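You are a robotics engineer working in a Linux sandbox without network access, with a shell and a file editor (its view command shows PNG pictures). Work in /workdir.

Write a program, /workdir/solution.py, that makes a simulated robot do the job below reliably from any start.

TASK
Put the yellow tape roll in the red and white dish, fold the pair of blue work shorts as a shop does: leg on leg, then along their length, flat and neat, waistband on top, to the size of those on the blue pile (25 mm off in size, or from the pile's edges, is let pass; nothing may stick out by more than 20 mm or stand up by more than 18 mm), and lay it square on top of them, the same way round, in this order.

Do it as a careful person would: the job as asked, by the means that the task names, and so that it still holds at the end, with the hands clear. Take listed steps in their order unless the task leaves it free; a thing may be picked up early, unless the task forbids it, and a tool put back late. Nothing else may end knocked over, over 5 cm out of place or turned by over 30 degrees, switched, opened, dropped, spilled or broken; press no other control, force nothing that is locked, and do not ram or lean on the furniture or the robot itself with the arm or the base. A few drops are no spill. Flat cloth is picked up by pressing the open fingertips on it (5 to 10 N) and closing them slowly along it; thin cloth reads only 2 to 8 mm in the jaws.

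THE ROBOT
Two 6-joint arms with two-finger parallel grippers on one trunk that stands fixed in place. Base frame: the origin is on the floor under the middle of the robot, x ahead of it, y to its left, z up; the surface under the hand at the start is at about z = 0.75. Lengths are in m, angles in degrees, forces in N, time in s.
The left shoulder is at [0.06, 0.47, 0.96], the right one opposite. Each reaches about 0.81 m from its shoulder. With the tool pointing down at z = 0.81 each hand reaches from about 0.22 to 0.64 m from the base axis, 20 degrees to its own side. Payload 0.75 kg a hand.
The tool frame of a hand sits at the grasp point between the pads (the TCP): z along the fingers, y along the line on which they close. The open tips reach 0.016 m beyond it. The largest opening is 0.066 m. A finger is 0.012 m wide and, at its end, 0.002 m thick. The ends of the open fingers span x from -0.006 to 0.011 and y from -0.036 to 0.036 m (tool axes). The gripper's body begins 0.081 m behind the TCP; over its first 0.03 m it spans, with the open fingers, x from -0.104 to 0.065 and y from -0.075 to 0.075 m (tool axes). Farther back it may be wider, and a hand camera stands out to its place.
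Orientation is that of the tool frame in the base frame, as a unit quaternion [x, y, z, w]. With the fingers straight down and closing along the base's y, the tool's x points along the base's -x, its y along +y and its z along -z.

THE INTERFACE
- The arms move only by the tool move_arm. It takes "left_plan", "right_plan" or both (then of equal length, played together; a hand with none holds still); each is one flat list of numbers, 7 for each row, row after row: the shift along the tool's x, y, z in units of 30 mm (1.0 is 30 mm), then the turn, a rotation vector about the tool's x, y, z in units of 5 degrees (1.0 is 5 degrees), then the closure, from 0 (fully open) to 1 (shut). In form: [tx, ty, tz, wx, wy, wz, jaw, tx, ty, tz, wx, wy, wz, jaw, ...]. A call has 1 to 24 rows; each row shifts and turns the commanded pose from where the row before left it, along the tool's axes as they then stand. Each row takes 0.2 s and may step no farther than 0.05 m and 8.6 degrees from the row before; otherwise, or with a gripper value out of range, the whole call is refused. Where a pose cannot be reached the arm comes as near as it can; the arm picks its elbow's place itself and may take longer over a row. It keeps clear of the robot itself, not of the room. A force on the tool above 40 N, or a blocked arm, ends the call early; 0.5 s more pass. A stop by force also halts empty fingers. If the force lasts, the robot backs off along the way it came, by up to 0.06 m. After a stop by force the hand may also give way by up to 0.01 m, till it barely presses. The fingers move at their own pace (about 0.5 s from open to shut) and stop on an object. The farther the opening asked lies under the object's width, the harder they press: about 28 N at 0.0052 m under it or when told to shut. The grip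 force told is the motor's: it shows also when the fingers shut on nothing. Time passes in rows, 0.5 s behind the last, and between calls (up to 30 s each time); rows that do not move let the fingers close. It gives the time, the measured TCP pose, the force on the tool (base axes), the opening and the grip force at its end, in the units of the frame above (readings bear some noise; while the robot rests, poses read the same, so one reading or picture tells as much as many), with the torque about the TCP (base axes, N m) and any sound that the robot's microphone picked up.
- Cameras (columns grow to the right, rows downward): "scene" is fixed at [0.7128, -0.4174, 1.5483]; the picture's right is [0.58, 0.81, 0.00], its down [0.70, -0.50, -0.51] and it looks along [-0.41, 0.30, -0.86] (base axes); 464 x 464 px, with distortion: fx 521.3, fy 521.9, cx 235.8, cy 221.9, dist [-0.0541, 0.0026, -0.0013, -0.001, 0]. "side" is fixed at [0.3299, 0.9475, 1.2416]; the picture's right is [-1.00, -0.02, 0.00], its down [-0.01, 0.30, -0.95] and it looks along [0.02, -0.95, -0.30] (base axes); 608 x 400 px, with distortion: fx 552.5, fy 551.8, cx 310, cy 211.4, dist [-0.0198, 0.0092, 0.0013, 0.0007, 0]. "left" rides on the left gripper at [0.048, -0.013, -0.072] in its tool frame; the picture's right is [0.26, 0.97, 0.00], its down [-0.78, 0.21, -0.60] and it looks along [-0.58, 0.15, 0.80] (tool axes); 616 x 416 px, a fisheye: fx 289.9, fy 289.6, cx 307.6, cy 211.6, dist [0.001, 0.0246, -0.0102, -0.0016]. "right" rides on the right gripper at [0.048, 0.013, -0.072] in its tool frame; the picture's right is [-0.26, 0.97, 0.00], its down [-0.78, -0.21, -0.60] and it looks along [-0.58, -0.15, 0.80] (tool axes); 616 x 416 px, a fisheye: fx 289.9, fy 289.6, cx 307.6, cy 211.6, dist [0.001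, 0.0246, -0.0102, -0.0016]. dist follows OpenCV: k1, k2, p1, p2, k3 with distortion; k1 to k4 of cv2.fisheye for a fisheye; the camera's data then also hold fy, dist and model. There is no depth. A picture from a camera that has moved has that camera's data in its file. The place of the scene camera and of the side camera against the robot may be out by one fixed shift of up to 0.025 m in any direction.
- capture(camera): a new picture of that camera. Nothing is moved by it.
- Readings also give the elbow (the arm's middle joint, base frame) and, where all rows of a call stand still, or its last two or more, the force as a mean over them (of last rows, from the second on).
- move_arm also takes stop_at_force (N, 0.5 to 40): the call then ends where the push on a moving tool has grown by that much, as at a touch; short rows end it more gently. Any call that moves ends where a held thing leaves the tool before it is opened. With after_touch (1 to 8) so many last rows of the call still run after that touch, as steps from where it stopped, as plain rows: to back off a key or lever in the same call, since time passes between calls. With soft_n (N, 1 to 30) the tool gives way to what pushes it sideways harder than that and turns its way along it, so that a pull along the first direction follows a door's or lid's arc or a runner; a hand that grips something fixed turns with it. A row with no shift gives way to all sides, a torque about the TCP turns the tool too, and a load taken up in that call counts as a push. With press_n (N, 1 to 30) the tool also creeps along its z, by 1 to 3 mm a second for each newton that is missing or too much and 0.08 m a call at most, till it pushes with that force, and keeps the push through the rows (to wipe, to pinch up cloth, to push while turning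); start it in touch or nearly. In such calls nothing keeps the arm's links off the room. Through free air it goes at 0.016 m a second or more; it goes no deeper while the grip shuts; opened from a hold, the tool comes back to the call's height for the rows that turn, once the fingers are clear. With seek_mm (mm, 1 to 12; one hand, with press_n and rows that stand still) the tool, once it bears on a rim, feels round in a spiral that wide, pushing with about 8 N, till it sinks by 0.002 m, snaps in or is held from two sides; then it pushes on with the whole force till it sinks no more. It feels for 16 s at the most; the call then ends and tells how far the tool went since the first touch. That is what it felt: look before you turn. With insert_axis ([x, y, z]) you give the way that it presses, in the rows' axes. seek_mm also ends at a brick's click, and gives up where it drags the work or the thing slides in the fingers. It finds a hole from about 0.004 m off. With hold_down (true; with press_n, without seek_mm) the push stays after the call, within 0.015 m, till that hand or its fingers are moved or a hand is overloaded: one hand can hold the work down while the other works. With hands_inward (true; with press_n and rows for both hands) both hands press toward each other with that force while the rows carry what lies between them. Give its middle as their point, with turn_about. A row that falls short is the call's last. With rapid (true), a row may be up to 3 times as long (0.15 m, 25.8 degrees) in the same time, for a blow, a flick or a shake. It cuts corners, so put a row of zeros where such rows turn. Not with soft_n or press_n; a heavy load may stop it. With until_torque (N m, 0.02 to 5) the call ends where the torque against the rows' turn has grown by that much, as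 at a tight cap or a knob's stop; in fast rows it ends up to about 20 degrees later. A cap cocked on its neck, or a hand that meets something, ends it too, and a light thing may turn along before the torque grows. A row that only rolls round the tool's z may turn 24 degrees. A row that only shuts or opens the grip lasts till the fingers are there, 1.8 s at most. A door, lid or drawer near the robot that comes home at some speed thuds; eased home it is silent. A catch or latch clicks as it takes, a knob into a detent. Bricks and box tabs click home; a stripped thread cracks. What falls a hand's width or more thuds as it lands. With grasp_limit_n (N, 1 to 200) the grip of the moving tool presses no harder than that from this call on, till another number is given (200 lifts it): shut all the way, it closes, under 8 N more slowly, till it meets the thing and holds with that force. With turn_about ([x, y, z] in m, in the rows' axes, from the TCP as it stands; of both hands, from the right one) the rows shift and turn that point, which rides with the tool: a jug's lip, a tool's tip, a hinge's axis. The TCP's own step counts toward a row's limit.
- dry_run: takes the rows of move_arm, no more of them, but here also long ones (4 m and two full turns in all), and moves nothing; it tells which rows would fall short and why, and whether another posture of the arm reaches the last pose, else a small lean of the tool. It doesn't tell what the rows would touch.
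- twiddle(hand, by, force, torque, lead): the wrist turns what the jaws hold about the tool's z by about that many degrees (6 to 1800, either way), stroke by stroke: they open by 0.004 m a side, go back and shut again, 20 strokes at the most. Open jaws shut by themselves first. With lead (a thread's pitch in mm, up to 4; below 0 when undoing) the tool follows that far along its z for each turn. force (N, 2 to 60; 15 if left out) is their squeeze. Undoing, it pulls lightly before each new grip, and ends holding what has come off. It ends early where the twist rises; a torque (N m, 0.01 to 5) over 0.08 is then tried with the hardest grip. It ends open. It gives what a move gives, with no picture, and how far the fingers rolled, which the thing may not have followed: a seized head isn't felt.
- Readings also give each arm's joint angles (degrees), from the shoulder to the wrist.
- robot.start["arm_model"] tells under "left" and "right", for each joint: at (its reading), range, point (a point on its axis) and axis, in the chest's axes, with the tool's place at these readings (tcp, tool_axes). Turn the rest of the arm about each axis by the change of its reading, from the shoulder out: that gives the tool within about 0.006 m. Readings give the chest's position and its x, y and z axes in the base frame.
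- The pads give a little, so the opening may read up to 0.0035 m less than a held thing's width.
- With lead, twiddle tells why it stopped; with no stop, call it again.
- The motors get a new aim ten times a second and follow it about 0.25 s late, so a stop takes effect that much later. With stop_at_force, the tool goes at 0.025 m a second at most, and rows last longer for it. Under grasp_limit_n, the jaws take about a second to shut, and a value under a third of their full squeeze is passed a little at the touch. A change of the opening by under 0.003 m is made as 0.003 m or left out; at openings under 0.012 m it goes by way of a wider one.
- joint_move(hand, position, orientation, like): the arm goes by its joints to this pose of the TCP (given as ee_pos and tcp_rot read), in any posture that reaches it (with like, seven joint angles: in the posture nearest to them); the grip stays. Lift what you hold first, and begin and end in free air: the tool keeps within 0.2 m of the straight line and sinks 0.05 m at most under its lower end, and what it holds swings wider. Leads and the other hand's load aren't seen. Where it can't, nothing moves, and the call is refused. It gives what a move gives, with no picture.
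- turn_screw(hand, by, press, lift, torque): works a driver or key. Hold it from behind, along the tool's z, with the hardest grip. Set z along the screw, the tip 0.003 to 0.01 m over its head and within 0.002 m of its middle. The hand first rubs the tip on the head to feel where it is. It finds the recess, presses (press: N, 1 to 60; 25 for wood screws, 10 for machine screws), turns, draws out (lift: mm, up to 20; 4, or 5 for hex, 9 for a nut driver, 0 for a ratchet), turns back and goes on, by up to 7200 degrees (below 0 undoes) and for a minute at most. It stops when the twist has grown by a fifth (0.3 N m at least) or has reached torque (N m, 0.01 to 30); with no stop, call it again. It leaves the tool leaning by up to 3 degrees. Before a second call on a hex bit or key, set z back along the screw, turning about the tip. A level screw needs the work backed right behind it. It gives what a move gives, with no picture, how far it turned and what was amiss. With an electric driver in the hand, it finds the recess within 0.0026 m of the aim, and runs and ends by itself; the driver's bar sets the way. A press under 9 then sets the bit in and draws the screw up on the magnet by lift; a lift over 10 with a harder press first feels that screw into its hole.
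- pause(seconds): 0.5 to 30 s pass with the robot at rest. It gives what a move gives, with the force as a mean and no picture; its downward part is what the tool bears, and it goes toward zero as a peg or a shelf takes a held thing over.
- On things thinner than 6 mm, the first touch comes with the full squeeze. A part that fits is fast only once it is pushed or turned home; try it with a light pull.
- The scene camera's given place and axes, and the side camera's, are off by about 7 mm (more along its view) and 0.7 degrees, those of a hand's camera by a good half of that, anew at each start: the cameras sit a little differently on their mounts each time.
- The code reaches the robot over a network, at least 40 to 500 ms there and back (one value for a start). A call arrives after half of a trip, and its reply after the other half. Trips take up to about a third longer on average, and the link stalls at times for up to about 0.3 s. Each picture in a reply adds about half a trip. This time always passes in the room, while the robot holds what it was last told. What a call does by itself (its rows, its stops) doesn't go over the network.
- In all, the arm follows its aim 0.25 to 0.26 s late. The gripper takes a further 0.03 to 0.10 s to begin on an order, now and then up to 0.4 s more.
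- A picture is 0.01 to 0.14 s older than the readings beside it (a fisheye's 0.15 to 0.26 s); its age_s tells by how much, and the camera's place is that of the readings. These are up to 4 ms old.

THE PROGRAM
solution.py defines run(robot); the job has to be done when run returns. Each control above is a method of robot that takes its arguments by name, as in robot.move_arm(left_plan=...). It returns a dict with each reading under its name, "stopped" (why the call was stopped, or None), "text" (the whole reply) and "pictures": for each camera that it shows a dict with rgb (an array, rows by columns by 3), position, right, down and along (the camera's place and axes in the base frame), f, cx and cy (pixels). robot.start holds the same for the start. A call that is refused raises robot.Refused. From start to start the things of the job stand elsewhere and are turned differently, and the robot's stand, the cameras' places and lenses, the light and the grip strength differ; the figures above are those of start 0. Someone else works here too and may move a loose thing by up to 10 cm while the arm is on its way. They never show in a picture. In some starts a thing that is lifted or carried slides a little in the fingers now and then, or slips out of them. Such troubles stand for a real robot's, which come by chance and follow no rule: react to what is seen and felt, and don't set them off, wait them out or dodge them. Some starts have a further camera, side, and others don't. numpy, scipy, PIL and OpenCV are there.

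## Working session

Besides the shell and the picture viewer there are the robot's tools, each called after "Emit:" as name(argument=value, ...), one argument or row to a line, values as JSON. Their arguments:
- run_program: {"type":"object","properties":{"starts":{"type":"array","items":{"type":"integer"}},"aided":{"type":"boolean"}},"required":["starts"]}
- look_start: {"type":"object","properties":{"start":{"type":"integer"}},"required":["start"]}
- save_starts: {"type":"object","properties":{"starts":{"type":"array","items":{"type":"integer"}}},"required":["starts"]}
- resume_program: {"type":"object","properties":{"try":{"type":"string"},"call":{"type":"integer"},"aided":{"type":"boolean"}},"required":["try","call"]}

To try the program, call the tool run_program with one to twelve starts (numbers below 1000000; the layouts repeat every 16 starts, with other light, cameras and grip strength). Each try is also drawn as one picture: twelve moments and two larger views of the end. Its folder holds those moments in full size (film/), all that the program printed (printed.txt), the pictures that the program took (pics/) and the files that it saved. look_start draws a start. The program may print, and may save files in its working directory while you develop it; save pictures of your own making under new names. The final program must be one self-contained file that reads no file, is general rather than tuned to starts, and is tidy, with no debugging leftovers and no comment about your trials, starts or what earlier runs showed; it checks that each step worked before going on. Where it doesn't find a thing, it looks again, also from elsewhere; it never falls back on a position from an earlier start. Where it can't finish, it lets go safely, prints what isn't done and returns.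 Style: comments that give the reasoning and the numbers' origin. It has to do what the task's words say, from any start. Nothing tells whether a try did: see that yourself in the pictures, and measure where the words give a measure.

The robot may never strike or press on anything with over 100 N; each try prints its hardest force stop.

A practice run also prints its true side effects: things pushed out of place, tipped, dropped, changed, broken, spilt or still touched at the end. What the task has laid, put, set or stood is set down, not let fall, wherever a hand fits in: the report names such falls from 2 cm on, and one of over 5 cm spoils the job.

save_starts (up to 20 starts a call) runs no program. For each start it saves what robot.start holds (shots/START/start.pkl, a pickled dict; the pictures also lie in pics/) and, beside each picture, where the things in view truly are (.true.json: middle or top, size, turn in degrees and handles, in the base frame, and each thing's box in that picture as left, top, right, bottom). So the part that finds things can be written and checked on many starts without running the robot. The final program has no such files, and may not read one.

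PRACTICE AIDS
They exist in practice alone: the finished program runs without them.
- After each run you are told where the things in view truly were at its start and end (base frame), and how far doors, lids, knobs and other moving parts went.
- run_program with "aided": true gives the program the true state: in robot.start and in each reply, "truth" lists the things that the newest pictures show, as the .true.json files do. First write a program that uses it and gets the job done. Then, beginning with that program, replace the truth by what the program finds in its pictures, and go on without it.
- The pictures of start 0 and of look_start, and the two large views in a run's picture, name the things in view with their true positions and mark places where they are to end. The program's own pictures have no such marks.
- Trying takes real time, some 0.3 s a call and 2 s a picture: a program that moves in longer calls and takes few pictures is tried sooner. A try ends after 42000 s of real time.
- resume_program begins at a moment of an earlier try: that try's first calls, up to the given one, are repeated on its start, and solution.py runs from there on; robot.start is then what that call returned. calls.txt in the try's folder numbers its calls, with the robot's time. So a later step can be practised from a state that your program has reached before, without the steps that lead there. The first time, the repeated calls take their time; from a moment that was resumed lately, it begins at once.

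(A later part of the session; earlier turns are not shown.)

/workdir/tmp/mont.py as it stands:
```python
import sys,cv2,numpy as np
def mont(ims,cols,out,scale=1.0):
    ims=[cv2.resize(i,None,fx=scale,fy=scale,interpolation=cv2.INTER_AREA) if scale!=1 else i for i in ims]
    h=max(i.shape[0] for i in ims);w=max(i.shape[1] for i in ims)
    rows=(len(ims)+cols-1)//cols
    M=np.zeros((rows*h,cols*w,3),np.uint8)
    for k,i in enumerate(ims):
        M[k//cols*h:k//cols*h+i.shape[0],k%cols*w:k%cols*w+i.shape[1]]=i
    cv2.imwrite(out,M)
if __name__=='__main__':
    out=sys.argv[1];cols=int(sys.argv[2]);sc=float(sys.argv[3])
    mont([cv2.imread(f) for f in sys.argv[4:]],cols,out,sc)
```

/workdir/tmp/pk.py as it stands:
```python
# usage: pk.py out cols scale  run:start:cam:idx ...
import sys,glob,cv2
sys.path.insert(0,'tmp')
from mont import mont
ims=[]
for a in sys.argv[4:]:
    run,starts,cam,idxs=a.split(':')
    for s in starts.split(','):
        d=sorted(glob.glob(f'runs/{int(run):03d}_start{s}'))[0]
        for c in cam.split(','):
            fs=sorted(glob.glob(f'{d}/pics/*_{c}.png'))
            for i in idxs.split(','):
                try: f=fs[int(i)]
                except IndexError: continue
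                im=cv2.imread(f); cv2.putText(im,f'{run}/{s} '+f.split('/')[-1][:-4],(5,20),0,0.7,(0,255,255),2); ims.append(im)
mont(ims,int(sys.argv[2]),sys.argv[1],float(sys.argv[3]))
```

Emit:
run_program(
  starts=[0,1,2,3,4,5,6,7,8,9,10,11],
  aided=true,
)

```text
start 0: the program ran to its end; ended at 45 s after 40 calls; force stops 0; side effects: work shorts is still touched; picture: runs/009_start0/film.png
truly, at the start (base frame, m): yellow tape roll middle [0.468, -0.373, 0.759], turned -129.0 degrees; pocket dish top [0.302, -0.403, 0.758], turned -93.0 degrees; pair of blue work shorts middle [0.461, 0.02, 0.753], its own corners (two of the hem, then the upper outer ends) [[0.223, 0.337, 0.756], [0.223, -0.297, 0.756], [0.703, -0.178, 0.757], [0.702, 0.214, 0.761]], the middle of its top edge [0.703, 0.02, 0.752], 100% lying open; red and white dish middle [0.302, -0.403, 0.767], turned -93.0 degrees
truly, at the end (base frame, m): yellow tape roll middle [0.468, -0.373, 0.759], turned -129.0 degrees; pocket dish top [0.302, -0.403, 0.758], turned -93.0 degrees; pair of blue work shorts middle [0.462, 0.019, 0.752], its own corners (two of the hem, then the upper outer ends) [[0.238, 0.341, 0.753], [0.224, -0.297, 0.755], [0.703, -0.178, 0.755], [0.692, 0.216, 0.759]], the middle of its top edge [0.702, 0.021, 0.752], 100% lying open; folded pair of blue work shorts middle [0.358, 0.531, 0.774], turned -88.0 degrees; folded pair of blue work shorts middle [0.352, 0.524, 0.758], turned -91.0 degrees; red and white dish middle [0.302, -0.403, 0.767], turned -93.0 degrees
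  stopped: stopped in row 3 (left hand): the force on the tool changed by as much as was asked; the commanded pose now lies on the row's line, as far along as the tool got
  stopped: stopped in row 2 (left hand): the force on the tool changed by as much as was asked; the commanded pose now lies on the row's line, as far along as the tool got
  stopped: stopped in row 4 (left hand): the force on the tool changed by as much as was asked; the commanded pose now lies on the row's line, as far along as the tool got

start 1: the program ran to its end; ended at 70 s after 53 calls; force stops 0; side effects: none; picture: runs/009_start1/film.png
truly, at the start (base frame, m): yellow tape roll middle [0.492, -0.317, 0.759], turned -62.0 degrees; pocket dish top [0.304, -0.387, 0.758], turned -103.0 degrees; pair of blue work shorts middle [0.461, 0.02, 0.753], its own corners (two of the hem, then the upper outer ends) [[0.223, 0.337, 0.756], [0.223, -0.297, 0.756], [0.703, -0.178, 0.757], [0.702, 0.215, 0.761]], the middle of its top edge [0.703, 0.02, 0.752], 100% lying open; red and white dish middle [0.304, -0.387, 0.767], turned -103.0 degrees
truly, at the end (base frame, m): yellow tape roll middle [0.492, -0.317, 0.759], turned -62.0 degrees; pocket dish top [0.304, -0.387, 0.758], turned -103.0 degrees; pair of blue work shorts middle [0.389, 0.021, 0.756], its own corners (two of the hem, then the upper outer ends) [[0.386, -0.261, 0.765], [0.387, -0.274, 0.753], [0.58, 0.171, 0.755], [0.544, 0.171, 0.788]], the middle of its top edge [0.426, 0.286, 0.757], 50% lying open; red and white dish middle [0.304, -0.387, 0.767], turned -103.0 degrees; folded pair of blue work shorts middle [0.389, 0.516, 0.774], turned -90.0 degrees; folded pair of blue work shorts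 middle [0.383, 0.51, 0.758], turned -93.0 degrees

start 2: the program ran to its end; ended at 75 s after 55 calls; force stops 0; side effects: none; picture: runs/009_start2/film.png
truly, at the start (base frame, m): yellow tape roll middle [0.426, -0.334, 0.759], turned -81.0 degrees; pocket dish top [0.293, -0.393, 0.758], turned -81.0 degrees; pair of blue work shorts middle [0.461, 0.02, 0.753], its own corners (two of the hem, then the upper outer ends) [[0.223, 0.337, 0.756], [0.223, -0.297, 0.756], [0.703, -0.178, 0.757], [0.702, 0.214, 0.761]], the middle of its top edge [0.703, 0.02, 0.752], 100% lying open; red and white dish middle [0.293, -0.393, 0.767], turned -81.0 degrees
truly, at the end (base frame, m): yellow tape roll middle [0.453, -0.369, 0.759], turned -82.0 degrees; pocket dish top [0.293, -0.393, 0.758], turned -81.0 degrees; pair of blue work shorts middle [0.467, -0.072, 0.757], its own corners (two of the hem, then the upper outer ends) [[0.335, -0.311, 0.778], [0.321, -0.323, 0.753], [0.706, -0.014, 0.754], [0.669, -0.001, 0.793]], the middle of its top edge [0.598, 0.149, 0.761], 48% lying open; red and white dish middle [0.293, -0.393, 0.767], turned -81.0 degrees; folded pair of blue work shorts middle [0.372, 0.513, 0.774], turned -86.0 degrees; folded pair of blue work shorts middle [0.367, 0.506, 0.758], turned -88.0 degrees

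start 3: the program ran to its end; ended at 97 s after 60 calls; force stops 0; side effects: none; picture: runs/009_start3/film.png
truly, at the start (base frame, m): yellow tape roll middle [0.533, -0.314, 0.759], turned -88.0 degrees; pocket dish top [0.308, -0.374, 0.758], turned -96.0 degrees; pair of blue work shorts middle [0.461, 0.02, 0.753], its own corners (two of the hem, then the upper outer ends) [[0.223, 0.337, 0.756], [0.223, -0.297, 0.756], [0.703, -0.178, 0.757], [0.702, 0.214, 0.761]], the middle of its top edge [0.703, 0.02, 0.752], 100% lying open; red and white dish middle [0.308, -0.374, 0.767], turned -96.0 degrees
truly, at the end (base frame, m): yellow tape roll middle [0.533, -0.314, 0.759], turned -88.0 degrees; pocket dish top [0.308, -0.374, 0.758], turned -96.0 degrees; pair of blue work shorts middle [0.446, -0.02, 0.757], its own corners (two of the hem, then the upper outer ends) [[0.394, -0.272, 0.772], [0.393, -0.292, 0.753], [0.667, 0.063, 0.755], [0.637, 0.074, 0.786]], the middle of its top edge [0.539, 0.211, 0.758], 46% lying open; red and white dish middle [0.308, -0.374, 0.767], turned -96.0 degrees; folded pair of blue work shorts middle [0.395, 0.512, 0.774], turned -87.0 degrees; folded pair of blue work shorts middle [0.39, 0.506, 0.758], turned -90.0 degrees

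start 4: the program ran to its end; ended at 74 s after 50 calls; force stops 0; side effects: none; picture: runs/009_start4/film.png
truly, at the start (base frame, m): yellow tape roll middle [0.529, -0.353, 0.759], turned -111.0 degrees; pocket dish top [0.298, -0.395, 0.758], turned -80.0 degrees; pair of blue work shorts middle [0.461, 0.02, 0.753], its own corners (two of the hem, then the upper outer ends) [[0.223, 0.337, 0.756], [0.223, -0.297, 0.756], [0.703, -0.178, 0.757], [0.702, 0.215, 0.761]], the middle of its top edge [0.703, 0.02, 0.752], 100% lying open; red and white dish middle [0.298, -0.395, 0.767], turned -80.0 degrees
truly, at the end (base frame, m): yellow tape roll middle [0.529, -0.353, 0.759], turned -111.0 degrees; pocket dish top [0.298, -0.395, 0.758], turned -80.0 degrees; pair of blue work shorts middle [0.353, 0.01, 0.759], its own corners (two of the hem, then the upper outer ends) [[0.474, -0.113, 0.77], [0.403, -0.295, 0.752], [0.547, 0.177, 0.756], [0.22, 0.163, 0.753]], the middle of its top edge [0.369, 0.264, 0.754], 56% lying open; red and white dish middle [0.298, -0.395, 0.767], turned -80.0 degrees; folded pair of blue work shorts middle [0.386, 0.521, 0.774], turned -89.0 degrees; folded pair of blue work shorts middle [0.381, 0.515, 0.758], turned -91.0 degrees
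  stopped: stopped in row 4 (left hand): the held thing left the tool; the commanded pose is now the measured one

start 5: the program ran to its end; ended at 49 s after 40 calls; force stops 0; side effects: work shorts is still touched; picture: runs/009_start5/film.png
truly, at the start (base frame, m): yellow tape roll middle [0.545, -0.309, 0.759], turned -59.0 degrees; pocket dish top [0.271, -0.401, 0.758], turned -105.0 degrees; pair of blue work shorts middle [0.461, 0.02, 0.753], its own corners (two of the hem, then the upper outer ends) [[0.223, 0.337, 0.756], [0.223, -0.297, 0.756], [0.703, -0.178, 0.757], [0.702, 0.215, 0.761]], the middle of its top edge [0.703, 0.02, 0.752], 100% lying open; red and white dish middle [0.271, -0.401, 0.767], turned -105.0 degrees
truly, at the end (base frame, m): yellow tape roll middle [0.545, -0.309, 0.759], turned -59.0 degrees; pocket dish top [0.271, -0.401, 0.758], turned -105.0 degrees; pair of blue work shorts middle [0.463, 0.02, 0.752], its own corners (two of the hem, then the upper outer ends) [[0.232, 0.341, 0.753], [0.224, -0.296, 0.754], [0.702, -0.179, 0.755], [0.7, 0.214, 0.757]], the middle of its top edge [0.703, 0.019, 0.752], 100% lying open; folded pair of blue work shorts middle [0.364, 0.53, 0.774], turned -84.0 degrees; red and white dish middle [0.271, -0.401, 0.767], turned -105.0 degrees
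  stopped: stopped in row 5 (left hand): the force on the tool changed by as much as was asked; the commanded pose now lies on the row's line, as far along as the tool got
  stopped: stopped in row 5 (left hand): the force on the tool changed by as much as was asked; the commanded pose now lies on the row's line, as far along as the tool got
  stopped: stopped in row 4 (left hand): the force on the tool changed by as much as was asked; the commanded pose now lies on the row's line, as far along as the tool got

start 6: the program ran to its end; ended at 93 s after 63 calls; force stops 0; side effects: none; picture: runs/009_start6/film.png
truly, at the start (base frame, m): yellow tape roll middle [0.515, -0.305, 0.759], turned -96.0 degrees; pocket dish top [0.28, -0.403, 0.758], turned -98.0 degrees; pair of blue work shorts middle [0.461, 0.02, 0.753], its own corners (two of the hem, then the upper outer ends) [[0.223, 0.337, 0.756], [0.223, -0.297, 0.756], [0.703, -0.178, 0.757], [0.702, 0.215, 0.761]], the middle of its top edge [0.703, 0.02, 0.752], 100% lying open; red and white dish middle [0.28, -0.403, 0.767], turned -98.0 degrees
truly, at the end (base frame, m): yellow tape roll middle [0.531, -0.326, 0.759], turned -100.0 degrees; pocket dish top [0.28, -0.403, 0.758], turned -98.0 degrees; pair of blue work shorts middle [0.49, 0.048, 0.757], its own corners (two of the hem, then the upper outer ends) [[0.286, 0.299, 0.752], [0.497, -0.297, 0.752], [0.734, 0.068, 0.761], [0.688, 0.086, 0.768]], the middle of its top edge [0.606, 0.204, 0.752], 66% lying open; red and white dish middle [0.28, -0.403, 0.767], turned -98.0 degrees; folded pair of blue work shorts middle [0.373, 0.54, 0.774], turned -89.0 degrees; folded pair of blue work shorts middle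 [0.367, 0.533, 0.758], turned -92.0 degrees

start 7: the program ran to its end; ended at 42 s after 41 calls; force stops 0; side effects: work shorts is still touched; picture: runs/009_start7/film.png
truly, at the start (base frame, m): yellow tape roll middle [0.46, -0.39, 0.759], turned -86.0 degrees; pocket dish top [0.28, -0.411, 0.758], turned -102.0 degrees; pair of blue work shorts middle [0.461, 0.02, 0.753], its own corners (two of the hem, then the upper outer ends) [[0.223, 0.337, 0.756], [0.223, -0.297, 0.756], [0.703, -0.178, 0.757], [0.702, 0.214, 0.761]], the middle of its top edge [0.703, 0.02, 0.752], 100% lying open; red and white dish middle [0.28, -0.411, 0.767], turned -102.0 degrees
truly, at the end (base frame, m): yellow tape roll middle [0.46, -0.39, 0.759], turned -86.0 degrees; pocket dish top [0.28, -0.411, 0.758], turned -102.0 degrees; pair of blue work shorts middle [0.462, 0.02, 0.752], its own corners (two of the hem, then the upper outer ends) [[0.23, 0.339, 0.752], [0.224, -0.297, 0.755], [0.702, -0.179, 0.755], [0.7, 0.211, 0.759]], the middle of its top edge [0.703, 0.02, 0.752], 100% lying open; red and white dish middle [0.28, -0.411, 0.767], turned -102.0 degrees
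  stopped: stopped in row 5 (left hand): the force on the tool changed by as much as was asked; the commanded pose now lies on the row's line, as far along as the tool got
  stopped: stopped in row 5 (left hand): the force on the tool changed by as much as was asked; the commanded pose now lies on the row's line, as far along as the tool got
  stopped: stopped in row 3 (left hand): the force on the tool changed by as much as was asked; the commanded pose now lies on the row's line, as far along as the tool got

start 8: the program ran to its end; ended at 75 s after 55 calls; force stops 0; side effects: none; picture: runs/009_start8/film.png
truly, at the start (base frame, m): yellow tape roll middle [0.447, -0.381, 0.759], turned -121.0 degrees; pocket dish top [0.267, -0.413, 0.758], turned -102.0 degrees; pair of blue work shorts middle [0.461, 0.02, 0.753], its own corners (two of the hem, then the upper outer ends) [[0.223, 0.337, 0.756], [0.223, -0.297, 0.756], [0.703, -0.178, 0.757], [0.702, 0.215, 0.761]], the middle of its top edge [0.703, 0.02, 0.752], 100% lying open; red and white dish middle [0.267, -0.413, 0.767], turned -102.0 degrees
truly, at the end (base frame, m): yellow tape roll middle [0.447, -0.381, 0.759], turned -121.0 degrees; pocket dish top [0.267, -0.413, 0.758], turned -102.0 degrees; pair of blue work shorts middle [0.528, 0.007, 0.758], its own corners (two of the hem, then the upper outer ends) [[0.278, 0.191, 0.754], [0.456, -0.328, 0.752], [0.761, 0.063, 0.759], [0.705, 0.114, 0.763]], the middle of its top edge [0.588, 0.146, 0.752], 67% lying open; red and white dish middle [0.267, -0.413, 0.767], turned -102.0 degrees; folded pair of blue work shorts middle [0.421, 0.521, 0.774], turned -91.0 degrees; folded pair of blue work shorts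 middle [0.416, 0.515, 0.758], turned -94.0 degrees

start 9: the program ran to its end; ended at 66 s after 50 calls; force stops 0; side effects: none; picture: runs/009_start9/film.png
truly, at the start (base frame, m): yellow tape roll middle [0.459, -0.309, 0.759], turned -74.0 degrees; pocket dish top [0.3, -0.409, 0.758], turned -96.0 degrees; pair of blue work shorts middle [0.461, 0.02, 0.753], its own corners (two of the hem, then the upper outer ends) [[0.223, 0.337, 0.756], [0.223, -0.297, 0.756], [0.703, -0.178, 0.757], [0.702, 0.215, 0.761]], the middle of its top edge [0.703, 0.02, 0.752], 100% lying open; red and white dish middle [0.3, -0.409, 0.767], turned -96.0 degrees
truly, at the end (base frame, m): yellow tape roll middle [0.459, -0.309, 0.759], turned -74.0 degrees; pocket dish top [0.3, -0.409, 0.758], turned -96.0 degrees; pair of blue work shorts middle [0.415, 0.027, 0.757], its own corners (two of the hem, then the upper outer ends) [[0.369, -0.212, 0.777], [0.373, -0.271, 0.754], [0.634, 0.145, 0.756], [0.585, 0.147, 0.792]], the middle of its top edge [0.499, 0.283, 0.755], 52% lying open; red and white dish middle [0.3, -0.409, 0.767], turned -96.0 degrees; folded pair of blue work shorts middle [0.362, 0.539, 0.774], turned -89.0 degrees; folded pair of blue work shorts middle [0.356, 0.532, 0.758], turned -92.0 degrees

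start 10: the program ran to its end; ended at 73 s after 55 calls; force stops 0; side effects: none; picture: runs/009_start10/film.png
truly, at the start (base frame, m): yellow tape roll middle [0.472, -0.365, 0.759], turned -118.0 degrees; pocket dish top [0.277, -0.418, 0.758], turned -84.0 degrees; pair of blue work shorts middle [0.461, 0.02, 0.753], its own corners (two of the hem, then the upper outer ends) [[0.223, 0.337, 0.756], [0.223, -0.297, 0.756], [0.703, -0.178, 0.757], [0.702, 0.215, 0.761]], the middle of its top edge [0.703, 0.02, 0.752], 100% lying open; red and white dish middle [0.277, -0.418, 0.767], turned -84.0 degrees
truly, at the end (base frame, m): yellow tape roll middle [0.472, -0.365, 0.759], turned -118.0 degrees; pocket dish top [0.277, -0.418, 0.758], turned -84.0 degrees; pair of blue work shorts middle [0.51, -0.086, 0.759], its own corners (two of the hem, then the upper outer ends) [[0.4, -0.295, 0.776], [0.389, -0.347, 0.753], [0.728, 0.012, 0.759], [0.698, 0.024, 0.781]], the middle of its top edge [0.596, 0.151, 0.752], 43% lying open; red and white dish middle [0.277, -0.418, 0.767], turned -84.0 degrees; folded pair of blue work shorts middle [0.463, 0.52, 0.774], turned -90.0 degrees; folded pair of blue work shorts middle [0.457, 0.513, 0.758], turned -92.0 degrees

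start 11: the program ran to its end; ended at 86 s after 62 calls; force stops 0; side effects: none; picture: runs/009_start11/film.png
truly, at the start (base frame, m): yellow tape roll middle [0.499, -0.321, 0.759], turned -73.0 degrees; pocket dish top [0.301, -0.389, 0.758], turned -126.0 degrees; pair of blue work shorts middle [0.461, 0.02, 0.753], its own corners (two of the hem, then the upper outer ends) [[0.223, 0.337, 0.756], [0.223, -0.297, 0.756], [0.703, -0.178, 0.757], [0.702, 0.214, 0.761]], the middle of its top edge [0.703, 0.02, 0.752], 100% lying open; red and white dish middle [0.301, -0.389, 0.767], turned -126.0 degrees
truly, at the end (base frame, m): yellow tape roll middle [0.499, -0.321, 0.759], turned -73.0 degrees; pocket dish top [0.301, -0.389, 0.758], turned -126.0 degrees; pair of blue work shorts middle [0.436, -0.055, 0.756], its own corners (two of the hem, then the upper outer ends) [[0.38, -0.305, 0.756], [0.363, -0.309, 0.752], [0.66, -0.007, 0.755], [0.626, -0.001, 0.792]], the middle of its top edge [0.573, 0.153, 0.764], 45% lying open; red and white dish middle [0.301, -0.389, 0.767], turned -126.0 degrees; folded pair of blue work shorts middle [0.454, 0.536, 0.774], turned -94.0 degrees; folded pair of blue work shorts middle [0.448, 0.53, 0.758], turned -96.0 degrees
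```

```bash
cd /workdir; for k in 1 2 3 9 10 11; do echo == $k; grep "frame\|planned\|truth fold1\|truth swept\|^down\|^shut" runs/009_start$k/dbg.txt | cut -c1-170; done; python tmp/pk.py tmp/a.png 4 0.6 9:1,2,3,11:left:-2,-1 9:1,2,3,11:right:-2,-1
```

```text
== 1
shut t=24.1(533) left p=[0.6643 0.1892 0.7715] dcmd=[  0 -10  -3] z=[ 0.37 -0.17 -0.91] F=[-13.4, 5.1, 10.8] w=0.0030 g=14
shut t=24.1(533) right p=[0.2359 0.0955 0.7648] dcmd=[ 9  2 -3] z=[ 0.02  0.02 -1.  ] F=[-0.9, -7.3, 10.1] w=0.0016 g=18
planned [ 0.14594875 -0.10907042] 60.81659776692013
frame [ 0.12696157 -0.09841159] 56.649012712375296
frame [ 0.1273496  -0.09774817] 56.539501213392555
down t=38.4(953) left p=[0.5073 0.1931 0.7779] dcmd=[ -3   9 -16] z=[-0.01  0.01 -1.  ] F=[-8.0, 5.2, 1.4] w=0.0028 g=14
down t=38.4(953) right p=[ 0.375  -0.2291  0.7797] dcmd=[ -9  -3 -12] z=[-0.01 -0.   -1.  ] F=[-4.4, -1.7, 0.2] w=0.0016 g=17
   truth swept [[0.344, -0.227, 0.777], [0.392, -0.272, 0.756], [0.56, 0.186, 0.756], [0.491, 0.206, 0.778]] top 0.792 neck [0.397, 0.292, 0.752]
   truth fold1 [[0.344, -0.227, 0.777], [0.392, -0.272, 0.756], [0.56, 0.186, 0.756], [0.491, 0.206, 0.778]] top 0.792 neck [0.397, 0.292, 0.752]
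   truth swept prongs [[0.386, -0.261, 0.765], [0.387, -0.274, 0.753], [0.58, 0.171, 0.755], [0.544, 0.171, 0.788]] top 0.788 neck [0.426, 0.286, 0.757]
== 2
shut t=26.3(606) left p=[0.6624 0.1882 0.7692] dcmd=[ 3 -9 -5] z=[ 0.35 -0.17 -0.92] F=[-12.3, 3.6, 10.6] w=0.0077 g=3
shut t=26.3(606) right p=[0.2318 0.0997 0.7676] dcmd=[8 5 0] z=[ 0.01  0.02 -1.  ] F=[-1.2, -1.8, 10.1] w=0.0050 g=16
planned [ 0.14594875 -0.10907042] 60.81659776692013
frame [ 0.11193591 -0.11008489] 55.030299054852534
frame [ 0.11193591 -0.11008489] 55.030299054852534
down t=40.9(1004) left p=[0.4999 0.1704 0.7746] dcmd=[-3  5 -9] z=[-0.01  0.01 -1.  ] F=[-13.4, 9.4, 6.1] w=0.0025 g=18
down t=40.9(1004) right p=[ 0.3567 -0.247   0.7766] dcmd=[-6 -1 -4] z=[-0. -0. -1.] F=[-2.3, -1.3, 4.7] w=0.0047 g=16
   truth swept [[0.355, -0.259, 0.779], [0.359, -0.293, 0.754], [0.619, 0.121, 0.756], [0.541, 0.144, 0.766]] top 0.779 neck [0.475, 0.256, 0.752]
   truth fold1 [[0.355, -0.259, 0.779], [0.359, -0.293, 0.754], [0.618, 0.123, 0.756], [0.544, 0.148, 0.783]] top 0.783 neck [0.473, 0.257, 0.752]
   truth swept prongs [[0.335, -0.311, 0.778], [0.321, -0.323, 0.753], [0.706, -0.014, 0.754], [0.669, -0.001, 0.793]] top 0.793 neck [0.598, 0.149, 0.761]
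== 3
shut t=24.6(568) left p=[0.6631 0.1873 0.7741] dcmd=[  1 -13   2] z=[ 0.37 -0.17 -0.91] F=[-8.0, 0.9, 11.5] w=0.0026 g=25
shut t=24.6(568) right p=[0.2387 0.1004 0.775 ] dcmd=[7 1 5] z=[ 0.04  0.04 -1.  ] F=[-2.9, -12.7, 10.1] w=0.0028 g=33
planned [ 0.14594875 -0.10907042] 60.81659776692013
frame [ 0.13440961 -0.09924713] 57.53109385843978
frame [ 0.13478694 -0.09858273] 57.42112219012888
down t=42.1(1040) left p=[0.5123 0.1975 0.7851] dcmd=[ -4   9 -16] z=[-0.  0. -1.] F=[-10.3, 7.4, 2.5] w=0.0026 g=25
down t=42.1(1040) right p=[ 0.3848 -0.226   0.7858] dcmd=[-7 -1 -8] z=[-0.01 -0.   -1.  ] F=[-0.5, 1.2, 3.3] w=0.0020 g=33
   truth swept [[0.369, -0.232, 0.773], [0.402, -0.269, 0.756], [0.562, 0.196, 0.757], [0.496, 0.208, 0.782]] top 0.782 neck [0.397, 0.296, 0.751]
   truth fold1 [[0.369, -0.232, 0.773], [0.402, -0.269, 0.756], [0.562, 0.196, 0.757], [0.496, 0.208, 0.782]] top 0.782 neck [0.397, 0.296, 0.751]
   truth swept pinned [[0.394, -0.272, 0.772], [0.393, -0.292, 0.753], [0.667, 0.063, 0.755], [0.637, 0.074, 0.786]] top 0.792 neck [0.539, 0.211, 0.758]
== 9
shut t=19.9(399) left p=[0.6627 0.1897 0.7687] dcmd=[  1 -10  -7] z=[ 0.36 -0.16 -0.92] F=[-12.8, 4.3, 11.0] w=0.0025 g=26
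shut t=19.9(399) right p=[0.2293 0.0992 0.7691] dcmd=[ 4  3 -2] z=[ 0.    0.04 -1.  ] F=[3.3, 12.1, 10.7] w=0.0021 g=21
planned [ 0.16476488 -0.07651572] 57.87691563218465
frame [ 0.13512445 -0.07981155] 52.526623840568895
frame [ 0.13556224 -0.07916059] 52.42018488389562
down t=33.8(811) left p=[0.5363 0.183  0.7783] dcmd=[ -3   5 -10] z=[-0.    0.01 -1.  ] F=[-7.3, 5.2, 3.6] w=0.0025 g=26
down t=33.8(811) right p=[ 0.3762 -0.2267  0.7796] dcmd=[-1 -1 -4] z=[-0.  0. -1.] F=[2.0, 2.6, 3.4] w=0.0021 g=21
   truth swept [[0.353, -0.212, 0.78], [0.372, -0.272, 0.755], [0.635, 0.144, 0.757], [0.572, 0.155, 0.767]] top 0.792 neck [0.499, 0.284, 0.752]
   truth fold1 [[0.353, -0.212, 0.78], [0.372, -0.272, 0.755], [0.634, 0.145, 0.757], [0.567, 0.16, 0.78]] top 0.792 neck [0.499, 0.284, 0.752]
   truth swept plough [[0.369, -0.212, 0.777], [0.373, -0.271, 0.754], [0.634, 0.145, 0.756], [0.585, 0.147, 0.792]] top 0.792 neck [0.499, 0.283, 0.755]
== 10
shut t=26.5(588) left p=[0.6656 0.1916 0.7667] dcmd=[  6  -8 -11] z=[ 0.35 -0.16 -0.92] F=[-7.4, 2.5, 10.8] w=0.0032 g=7
shut t=26.5(588) right p=[0.2325 0.0999 0.7676] dcmd=[9 4 0] z=[ 0.03  0.03 -1.  ] F=[5.5, 14.6, 10.8] w=0.0019 g=33
planned [ 0.137932   -0.11989758] 66.41296463649921
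frame [ 0.11047398 -0.12521328] 60.688714867289335
frame [ 0.11047398 -0.12521328] 60.688714867289335
down t=40.9(977) left p=[0.47   0.1893 0.7722] dcmd=[-6  1 -6] z=[ 0.  0. -1.] F=[-12.0, 7.6, 5.0] w=0.0032 g=7
down t=40.9(977) right p=[ 0.3674 -0.2383  0.7728] dcmd=[-4 -1  0] z=[-0.   -0.01 -1.  ] F=[-1.8, -1.1, 5.8] w=0.0019 g=33
   truth swept [[0.349, -0.232, 0.764], [0.379, -0.287, 0.753], [0.583, 0.158, 0.762], [0.511, 0.167, 0.765]] top 0.793 neck [0.431, 0.273, 0.752]
   truth fold1 [[0.349, -0.232, 0.764], [0.379, -0.287, 0.753], [0.581, 0.16, 0.763], [0.507, 0.172, 0.779]] top 0.793 neck [0.429, 0.273, 0.752]
   truth swept prongs [[0.4, -0.295, 0.776], [0.389, -0.347, 0.753], [0.728, 0.012, 0.759], [0.698, 0.024, 0.781]] top 0.804 neck [0.596, 0.151, 0.752]
== 11
shut t=22.6(451) left p=[0.6645 0.1836 0.7709] dcmd=[ 5 -9 -5] z=[ 0.37 -0.17 -0.91] F=[-17.3, 7.7, 10.9] w=0.0042 g=22
shut t=22.6(451) right p=[0.2398 0.1021 0.768 ] dcmd=[7 4 0] z=[ 0.03  0.04 -1.  ] F=[-5.0, -17.1, 10.2] w=0.0038 g=22
planned [ 0.14594875 -0.10907042] 60.81659776692013
frame [ 0.11375279 -0.10976642] 54.813630130662226
frame [ 0.11375279 -0.10976642] 54.813630130662226
down t=36.9(901) left p=[0.4884 0.1722 0.7784] dcmd=[-5  5 -7] z=[-0.01  0.01 -1.  ] F=[-10.9, 7.4, 6.9] w=0.0038 g=22
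down t=36.9(901) right p=[ 0.3497 -0.2361  0.7784] dcmd=[-6 -2 -7] z=[-0.   -0.01 -1.  ] F=[-6.4, -3.6, 4.0] w=0.0038 g=22
   truth swept [[0.363, -0.28, 0.772], [0.359, -0.292, 0.752], [0.622, 0.116, 0.756], [0.53, 0.142, 0.755]] top 0.776 neck [0.488, 0.259, 0.755]
   truth fold1 [[0.362, -0.28, 0.773], [0.359, -0.292, 0.752], [0.622, 0.116, 0.757], [0.553, 0.138, 0.788]] top 0.788 neck [0.487, 0.26, 0.755]
   truth swept pinned [[0.38, -0.305, 0.756], [0.363, -0.309, 0.752], [0.66, -0.007, 0.755], [0.626, -0.001, 0.792]] top 0.799 neck [0.573, 0.153, 0.764]
```

View /workdir/tmp/a.png

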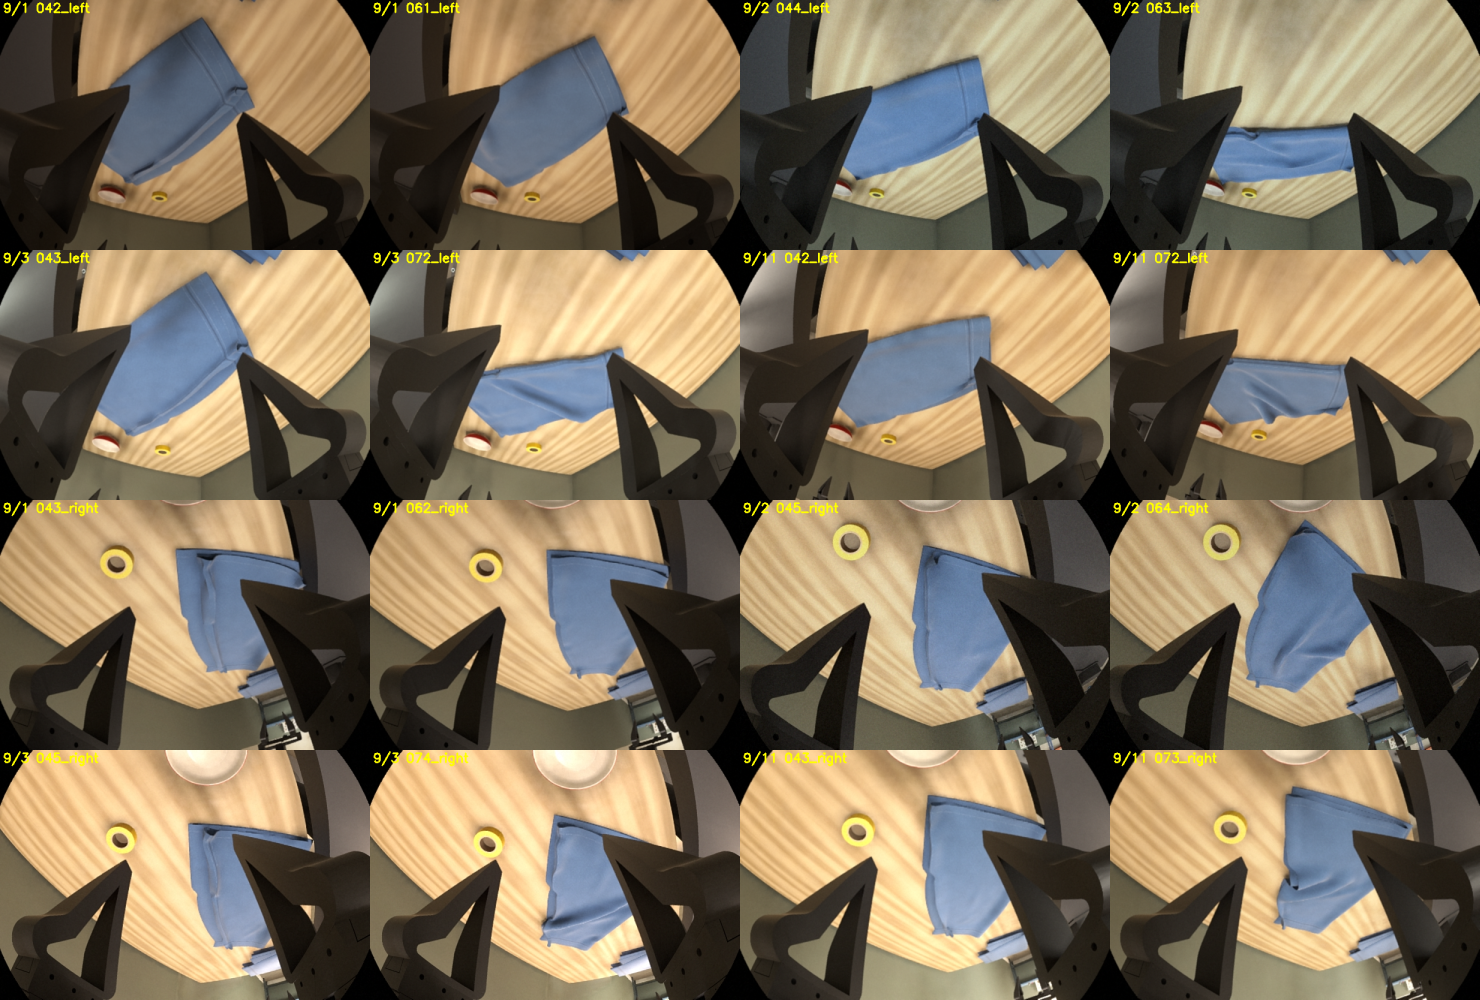

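```bash
cd /workdir; ls runs/009_start1/pics/*.png | xargs -n1 basename | tr '\n' ' '; python tmp/pk.py tmp/a.png 4 0.6 9:1,2,11:left:2,4,5,6; for k in 0 5 7; do grep "^scoop" runs/009_start$k/dbg.txt | cut -c1-150; done; python tmp/pk.py tmp/b.png 6 0.42 9:0,5,7:left:1,2,3,4,5,6 9:0,5,7:left:7,8,9
```

```text
000_left.png 000_right.png 000_scene.png 000_side.png 007_scene.png 008_right.png 011_left.png 012_right.png 017_left.png 018_right.png 022_scene.png 023_side.png 025_scene.png 026_left.png 027_right.png 030_left.png 031_right.png 033_left.png 034_right.png 037_left.png 038_right.png 042_left.png 043_right.png 044_scene.png 061_left.png 062_right.png 063_scene.png scoop touch t=6.4(41) left p=[0.5831 0.2344 0.7801] dcmd=[0 0 0] z=[ 0.11 -0.48 -0.87] F=[-2.8, 0.6, -0.3] w=0.0655 g=0
scoop in t=8.3(95) left p=[0.598  0.1936 0.7876] dcmd=[3 3 9] z=[ 0.13 -0.48 -0.87] F=[-14.9, 4.1, 2.6] w=0.0659 g=0
scoop up t=10.8(110) left p=[0.5916 0.1948 0.8088] dcmd=[ -3   4 -19] z=[ 0.09 -0.47 -0.88] F=[-0.9, -0.4, -4.7] w=0.0000 g=22
scoop touch t=18.7(146) left p=[0.6729 0.2118 0.7826] dcmd=[0 0 0] z=[ 0.3  -0.38 -0.87] F=[-8.9, 2.5, -0.9] w=0.0655 g=0
scoop in t=20.1(174) left p=[0.6894 0.1945 0.795 ] dcmd=[-12  17  17] z=[ 0.32 -0.38 -0.87] F=[-21.1, 7.2, 2.6] w=0.0655 g=0
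scoop up t=22.6(189) left p=[0.6827 0.1955 0.8115] dcmd=[-19  18 -16] z=[ 0.28 -0.38 -0.88] F=[0.1, -0.5, -5.0] w=0.0000 g=19
scoop touch t=35.6(410) left p=[0.5595 0.259  0.7784] dcmd=[0 0 0] z=[ 0.13 -0.48 -0.87] F=[-6.6, 2.0, 0.4] w=0.0652 g=0
scoop in t=37.4(474) left p=[0.5716 0.2154 0.781 ] dcmd=[0 0 6] z=[ 0.13 -0.48 -0.87] F=[-12.5, 3.9, 2.8] w=0.0655 g=1
scoop up t=39.9(551) left p=[0.5664 0.2165 0.8056] dcmd=[ -5   1 -20] z=[ 0.1  -0.47 -0.88] F=[0.1, 0.7, -6.1] w=0.0029 g=28
scoop touch t=6.9(40) left p=[0.5832 0.2413 0.7782] dcmd=[0 0 0] z=[ 0.18 -0.69 -0.71] F=[1.8, -0.2, 1.3] w=0.0655 g=0
scoop in t=9.0(100) left p=[0.5949 0.2013 0.7798] dcmd=[0 3 4] z=[ 0.18 -0.68 -0.71] F=[-13.7, 4.3, 5.6] w=0.0660 g=0
scoop up t=11.8(135) left p=[0.5939 0.2012 0.8106] dcmd=[ -1   3 -16] z=[ 0.17 -0.67 -0.72] F=[13.7, -3.8, -6.3] w=0.0000 g=25
scoop touch t=21.0(174) left p=[0.6718 0.2153 0.7808] dcmd=[0 0 0] z=[ 0.46 -0.54 -0.7 ] F=[-2.2, 1.6, 1.5] w=0.0654 g=0
scoop in t=23.3(215) left p=[0.701  0.182  0.7849] dcmd=[0 1 9] z=[ 0.46 -0.54 -0.7 ] F=[-20.2, 6.1, 5.2] w=0.0660 g=0
scoop up t=26.2(246) left p=[0.6987 0.1817 0.8084] dcmd=[ -2   1 -17] z=[ 0.45 -0.53 -0.72] F=[20.1, -5.9, -6.4] w=0.0000 g=26
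scoop touch t=39.5(487) left p=[0.5566 0.2657 0.7805] dcmd=[0 0 0] z=[ 0.17 -0.68 -0.71] F=[0.2, -0.6, -2.1] w=0.0660 g=0
scoop in t=41.6(556) left p=[0.569  0.2239 0.7883] dcmd=[ 1  2 11] z=[ 0.18 -0.69 -0.71] F=[-10.6, 3.1, 3.3] w=0.0660 g=0
scoop up t=44.4(650) left p=[0.5678 0.2237 0.8198] dcmd=[ 0  1 -8] z=[ 0.17 -0.68 -0.71] F=[11.9, -3.6, -5.2] w=0.0000 g=25
scoop touch t=6.6(18) left p=[0.586  0.2475 0.7791] dcmd=[0 0 0] z=[ 0.21 -0.79 -0.57] F=[6.7, -1.1, -1.0] w=0.0653 g=0
scoop in t=8.3(52) left p=[0.5965 0.2063 0.783 ] dcmd=[-1  2  6] z=[ 0.21 -0.79 -0.57] F=[-11.5, 3.5, 4.5] w=0.0660 g=0
scoop up t=10.5(115) left p=[0.5942 0.2071 0.8114] dcmd=[ -3   3 -16] z=[ 0.21 -0.78 -0.59] F=[12.2, -2.6, -6.3] w=0.0019 g=33
scoop touch t=18.0(204) left p=[0.6653 0.2204 0.7815] dcmd=[0 0 0] z=[ 0.53 -0.63 -0.57] F=[7.0, -1.7, -0.9] w=0.0652 g=0
scoop in t=19.7(219) left p=[0.6926 0.1881 0.782 ] dcmd=[-2  2  6] z=[ 0.53 -0.63 -0.57] F=[-13.2, 4.9, 5.9] w=0.0660 g=0
scoop up t=21.9(252) left p=[0.6918 0.1875 0.8082] dcmd=[ -2   2 -18] z=[ 0.51 -0.62 -0.59] F=[12.7, -4.7, -7.2] w=0.0000 g=25
scoop touch t=34.6(499) left p=[0.5557 0.2713 0.7806] dcmd=[0 0 0] z=[ 0.21 -0.79 -0.58] F=[3.7, -0.1, -3.1] w=0.0658 g=0
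scoop in t=36.3(562) left p=[0.5676 0.2298 0.7891] dcmd=[ 0  2 12] z=[ 0.21 -0.79 -0.58] F=[-10.0, 3.1, 5.7] w=0.0660 g=0
scoop up t=38.5(636) left p=[0.5689 0.2294 0.8203] dcmd=[ 2  2 -7] z=[ 0.21 -0.78 -0.59] F=[11.2, -2.6, -5.8] w=0.0000 g=26
```

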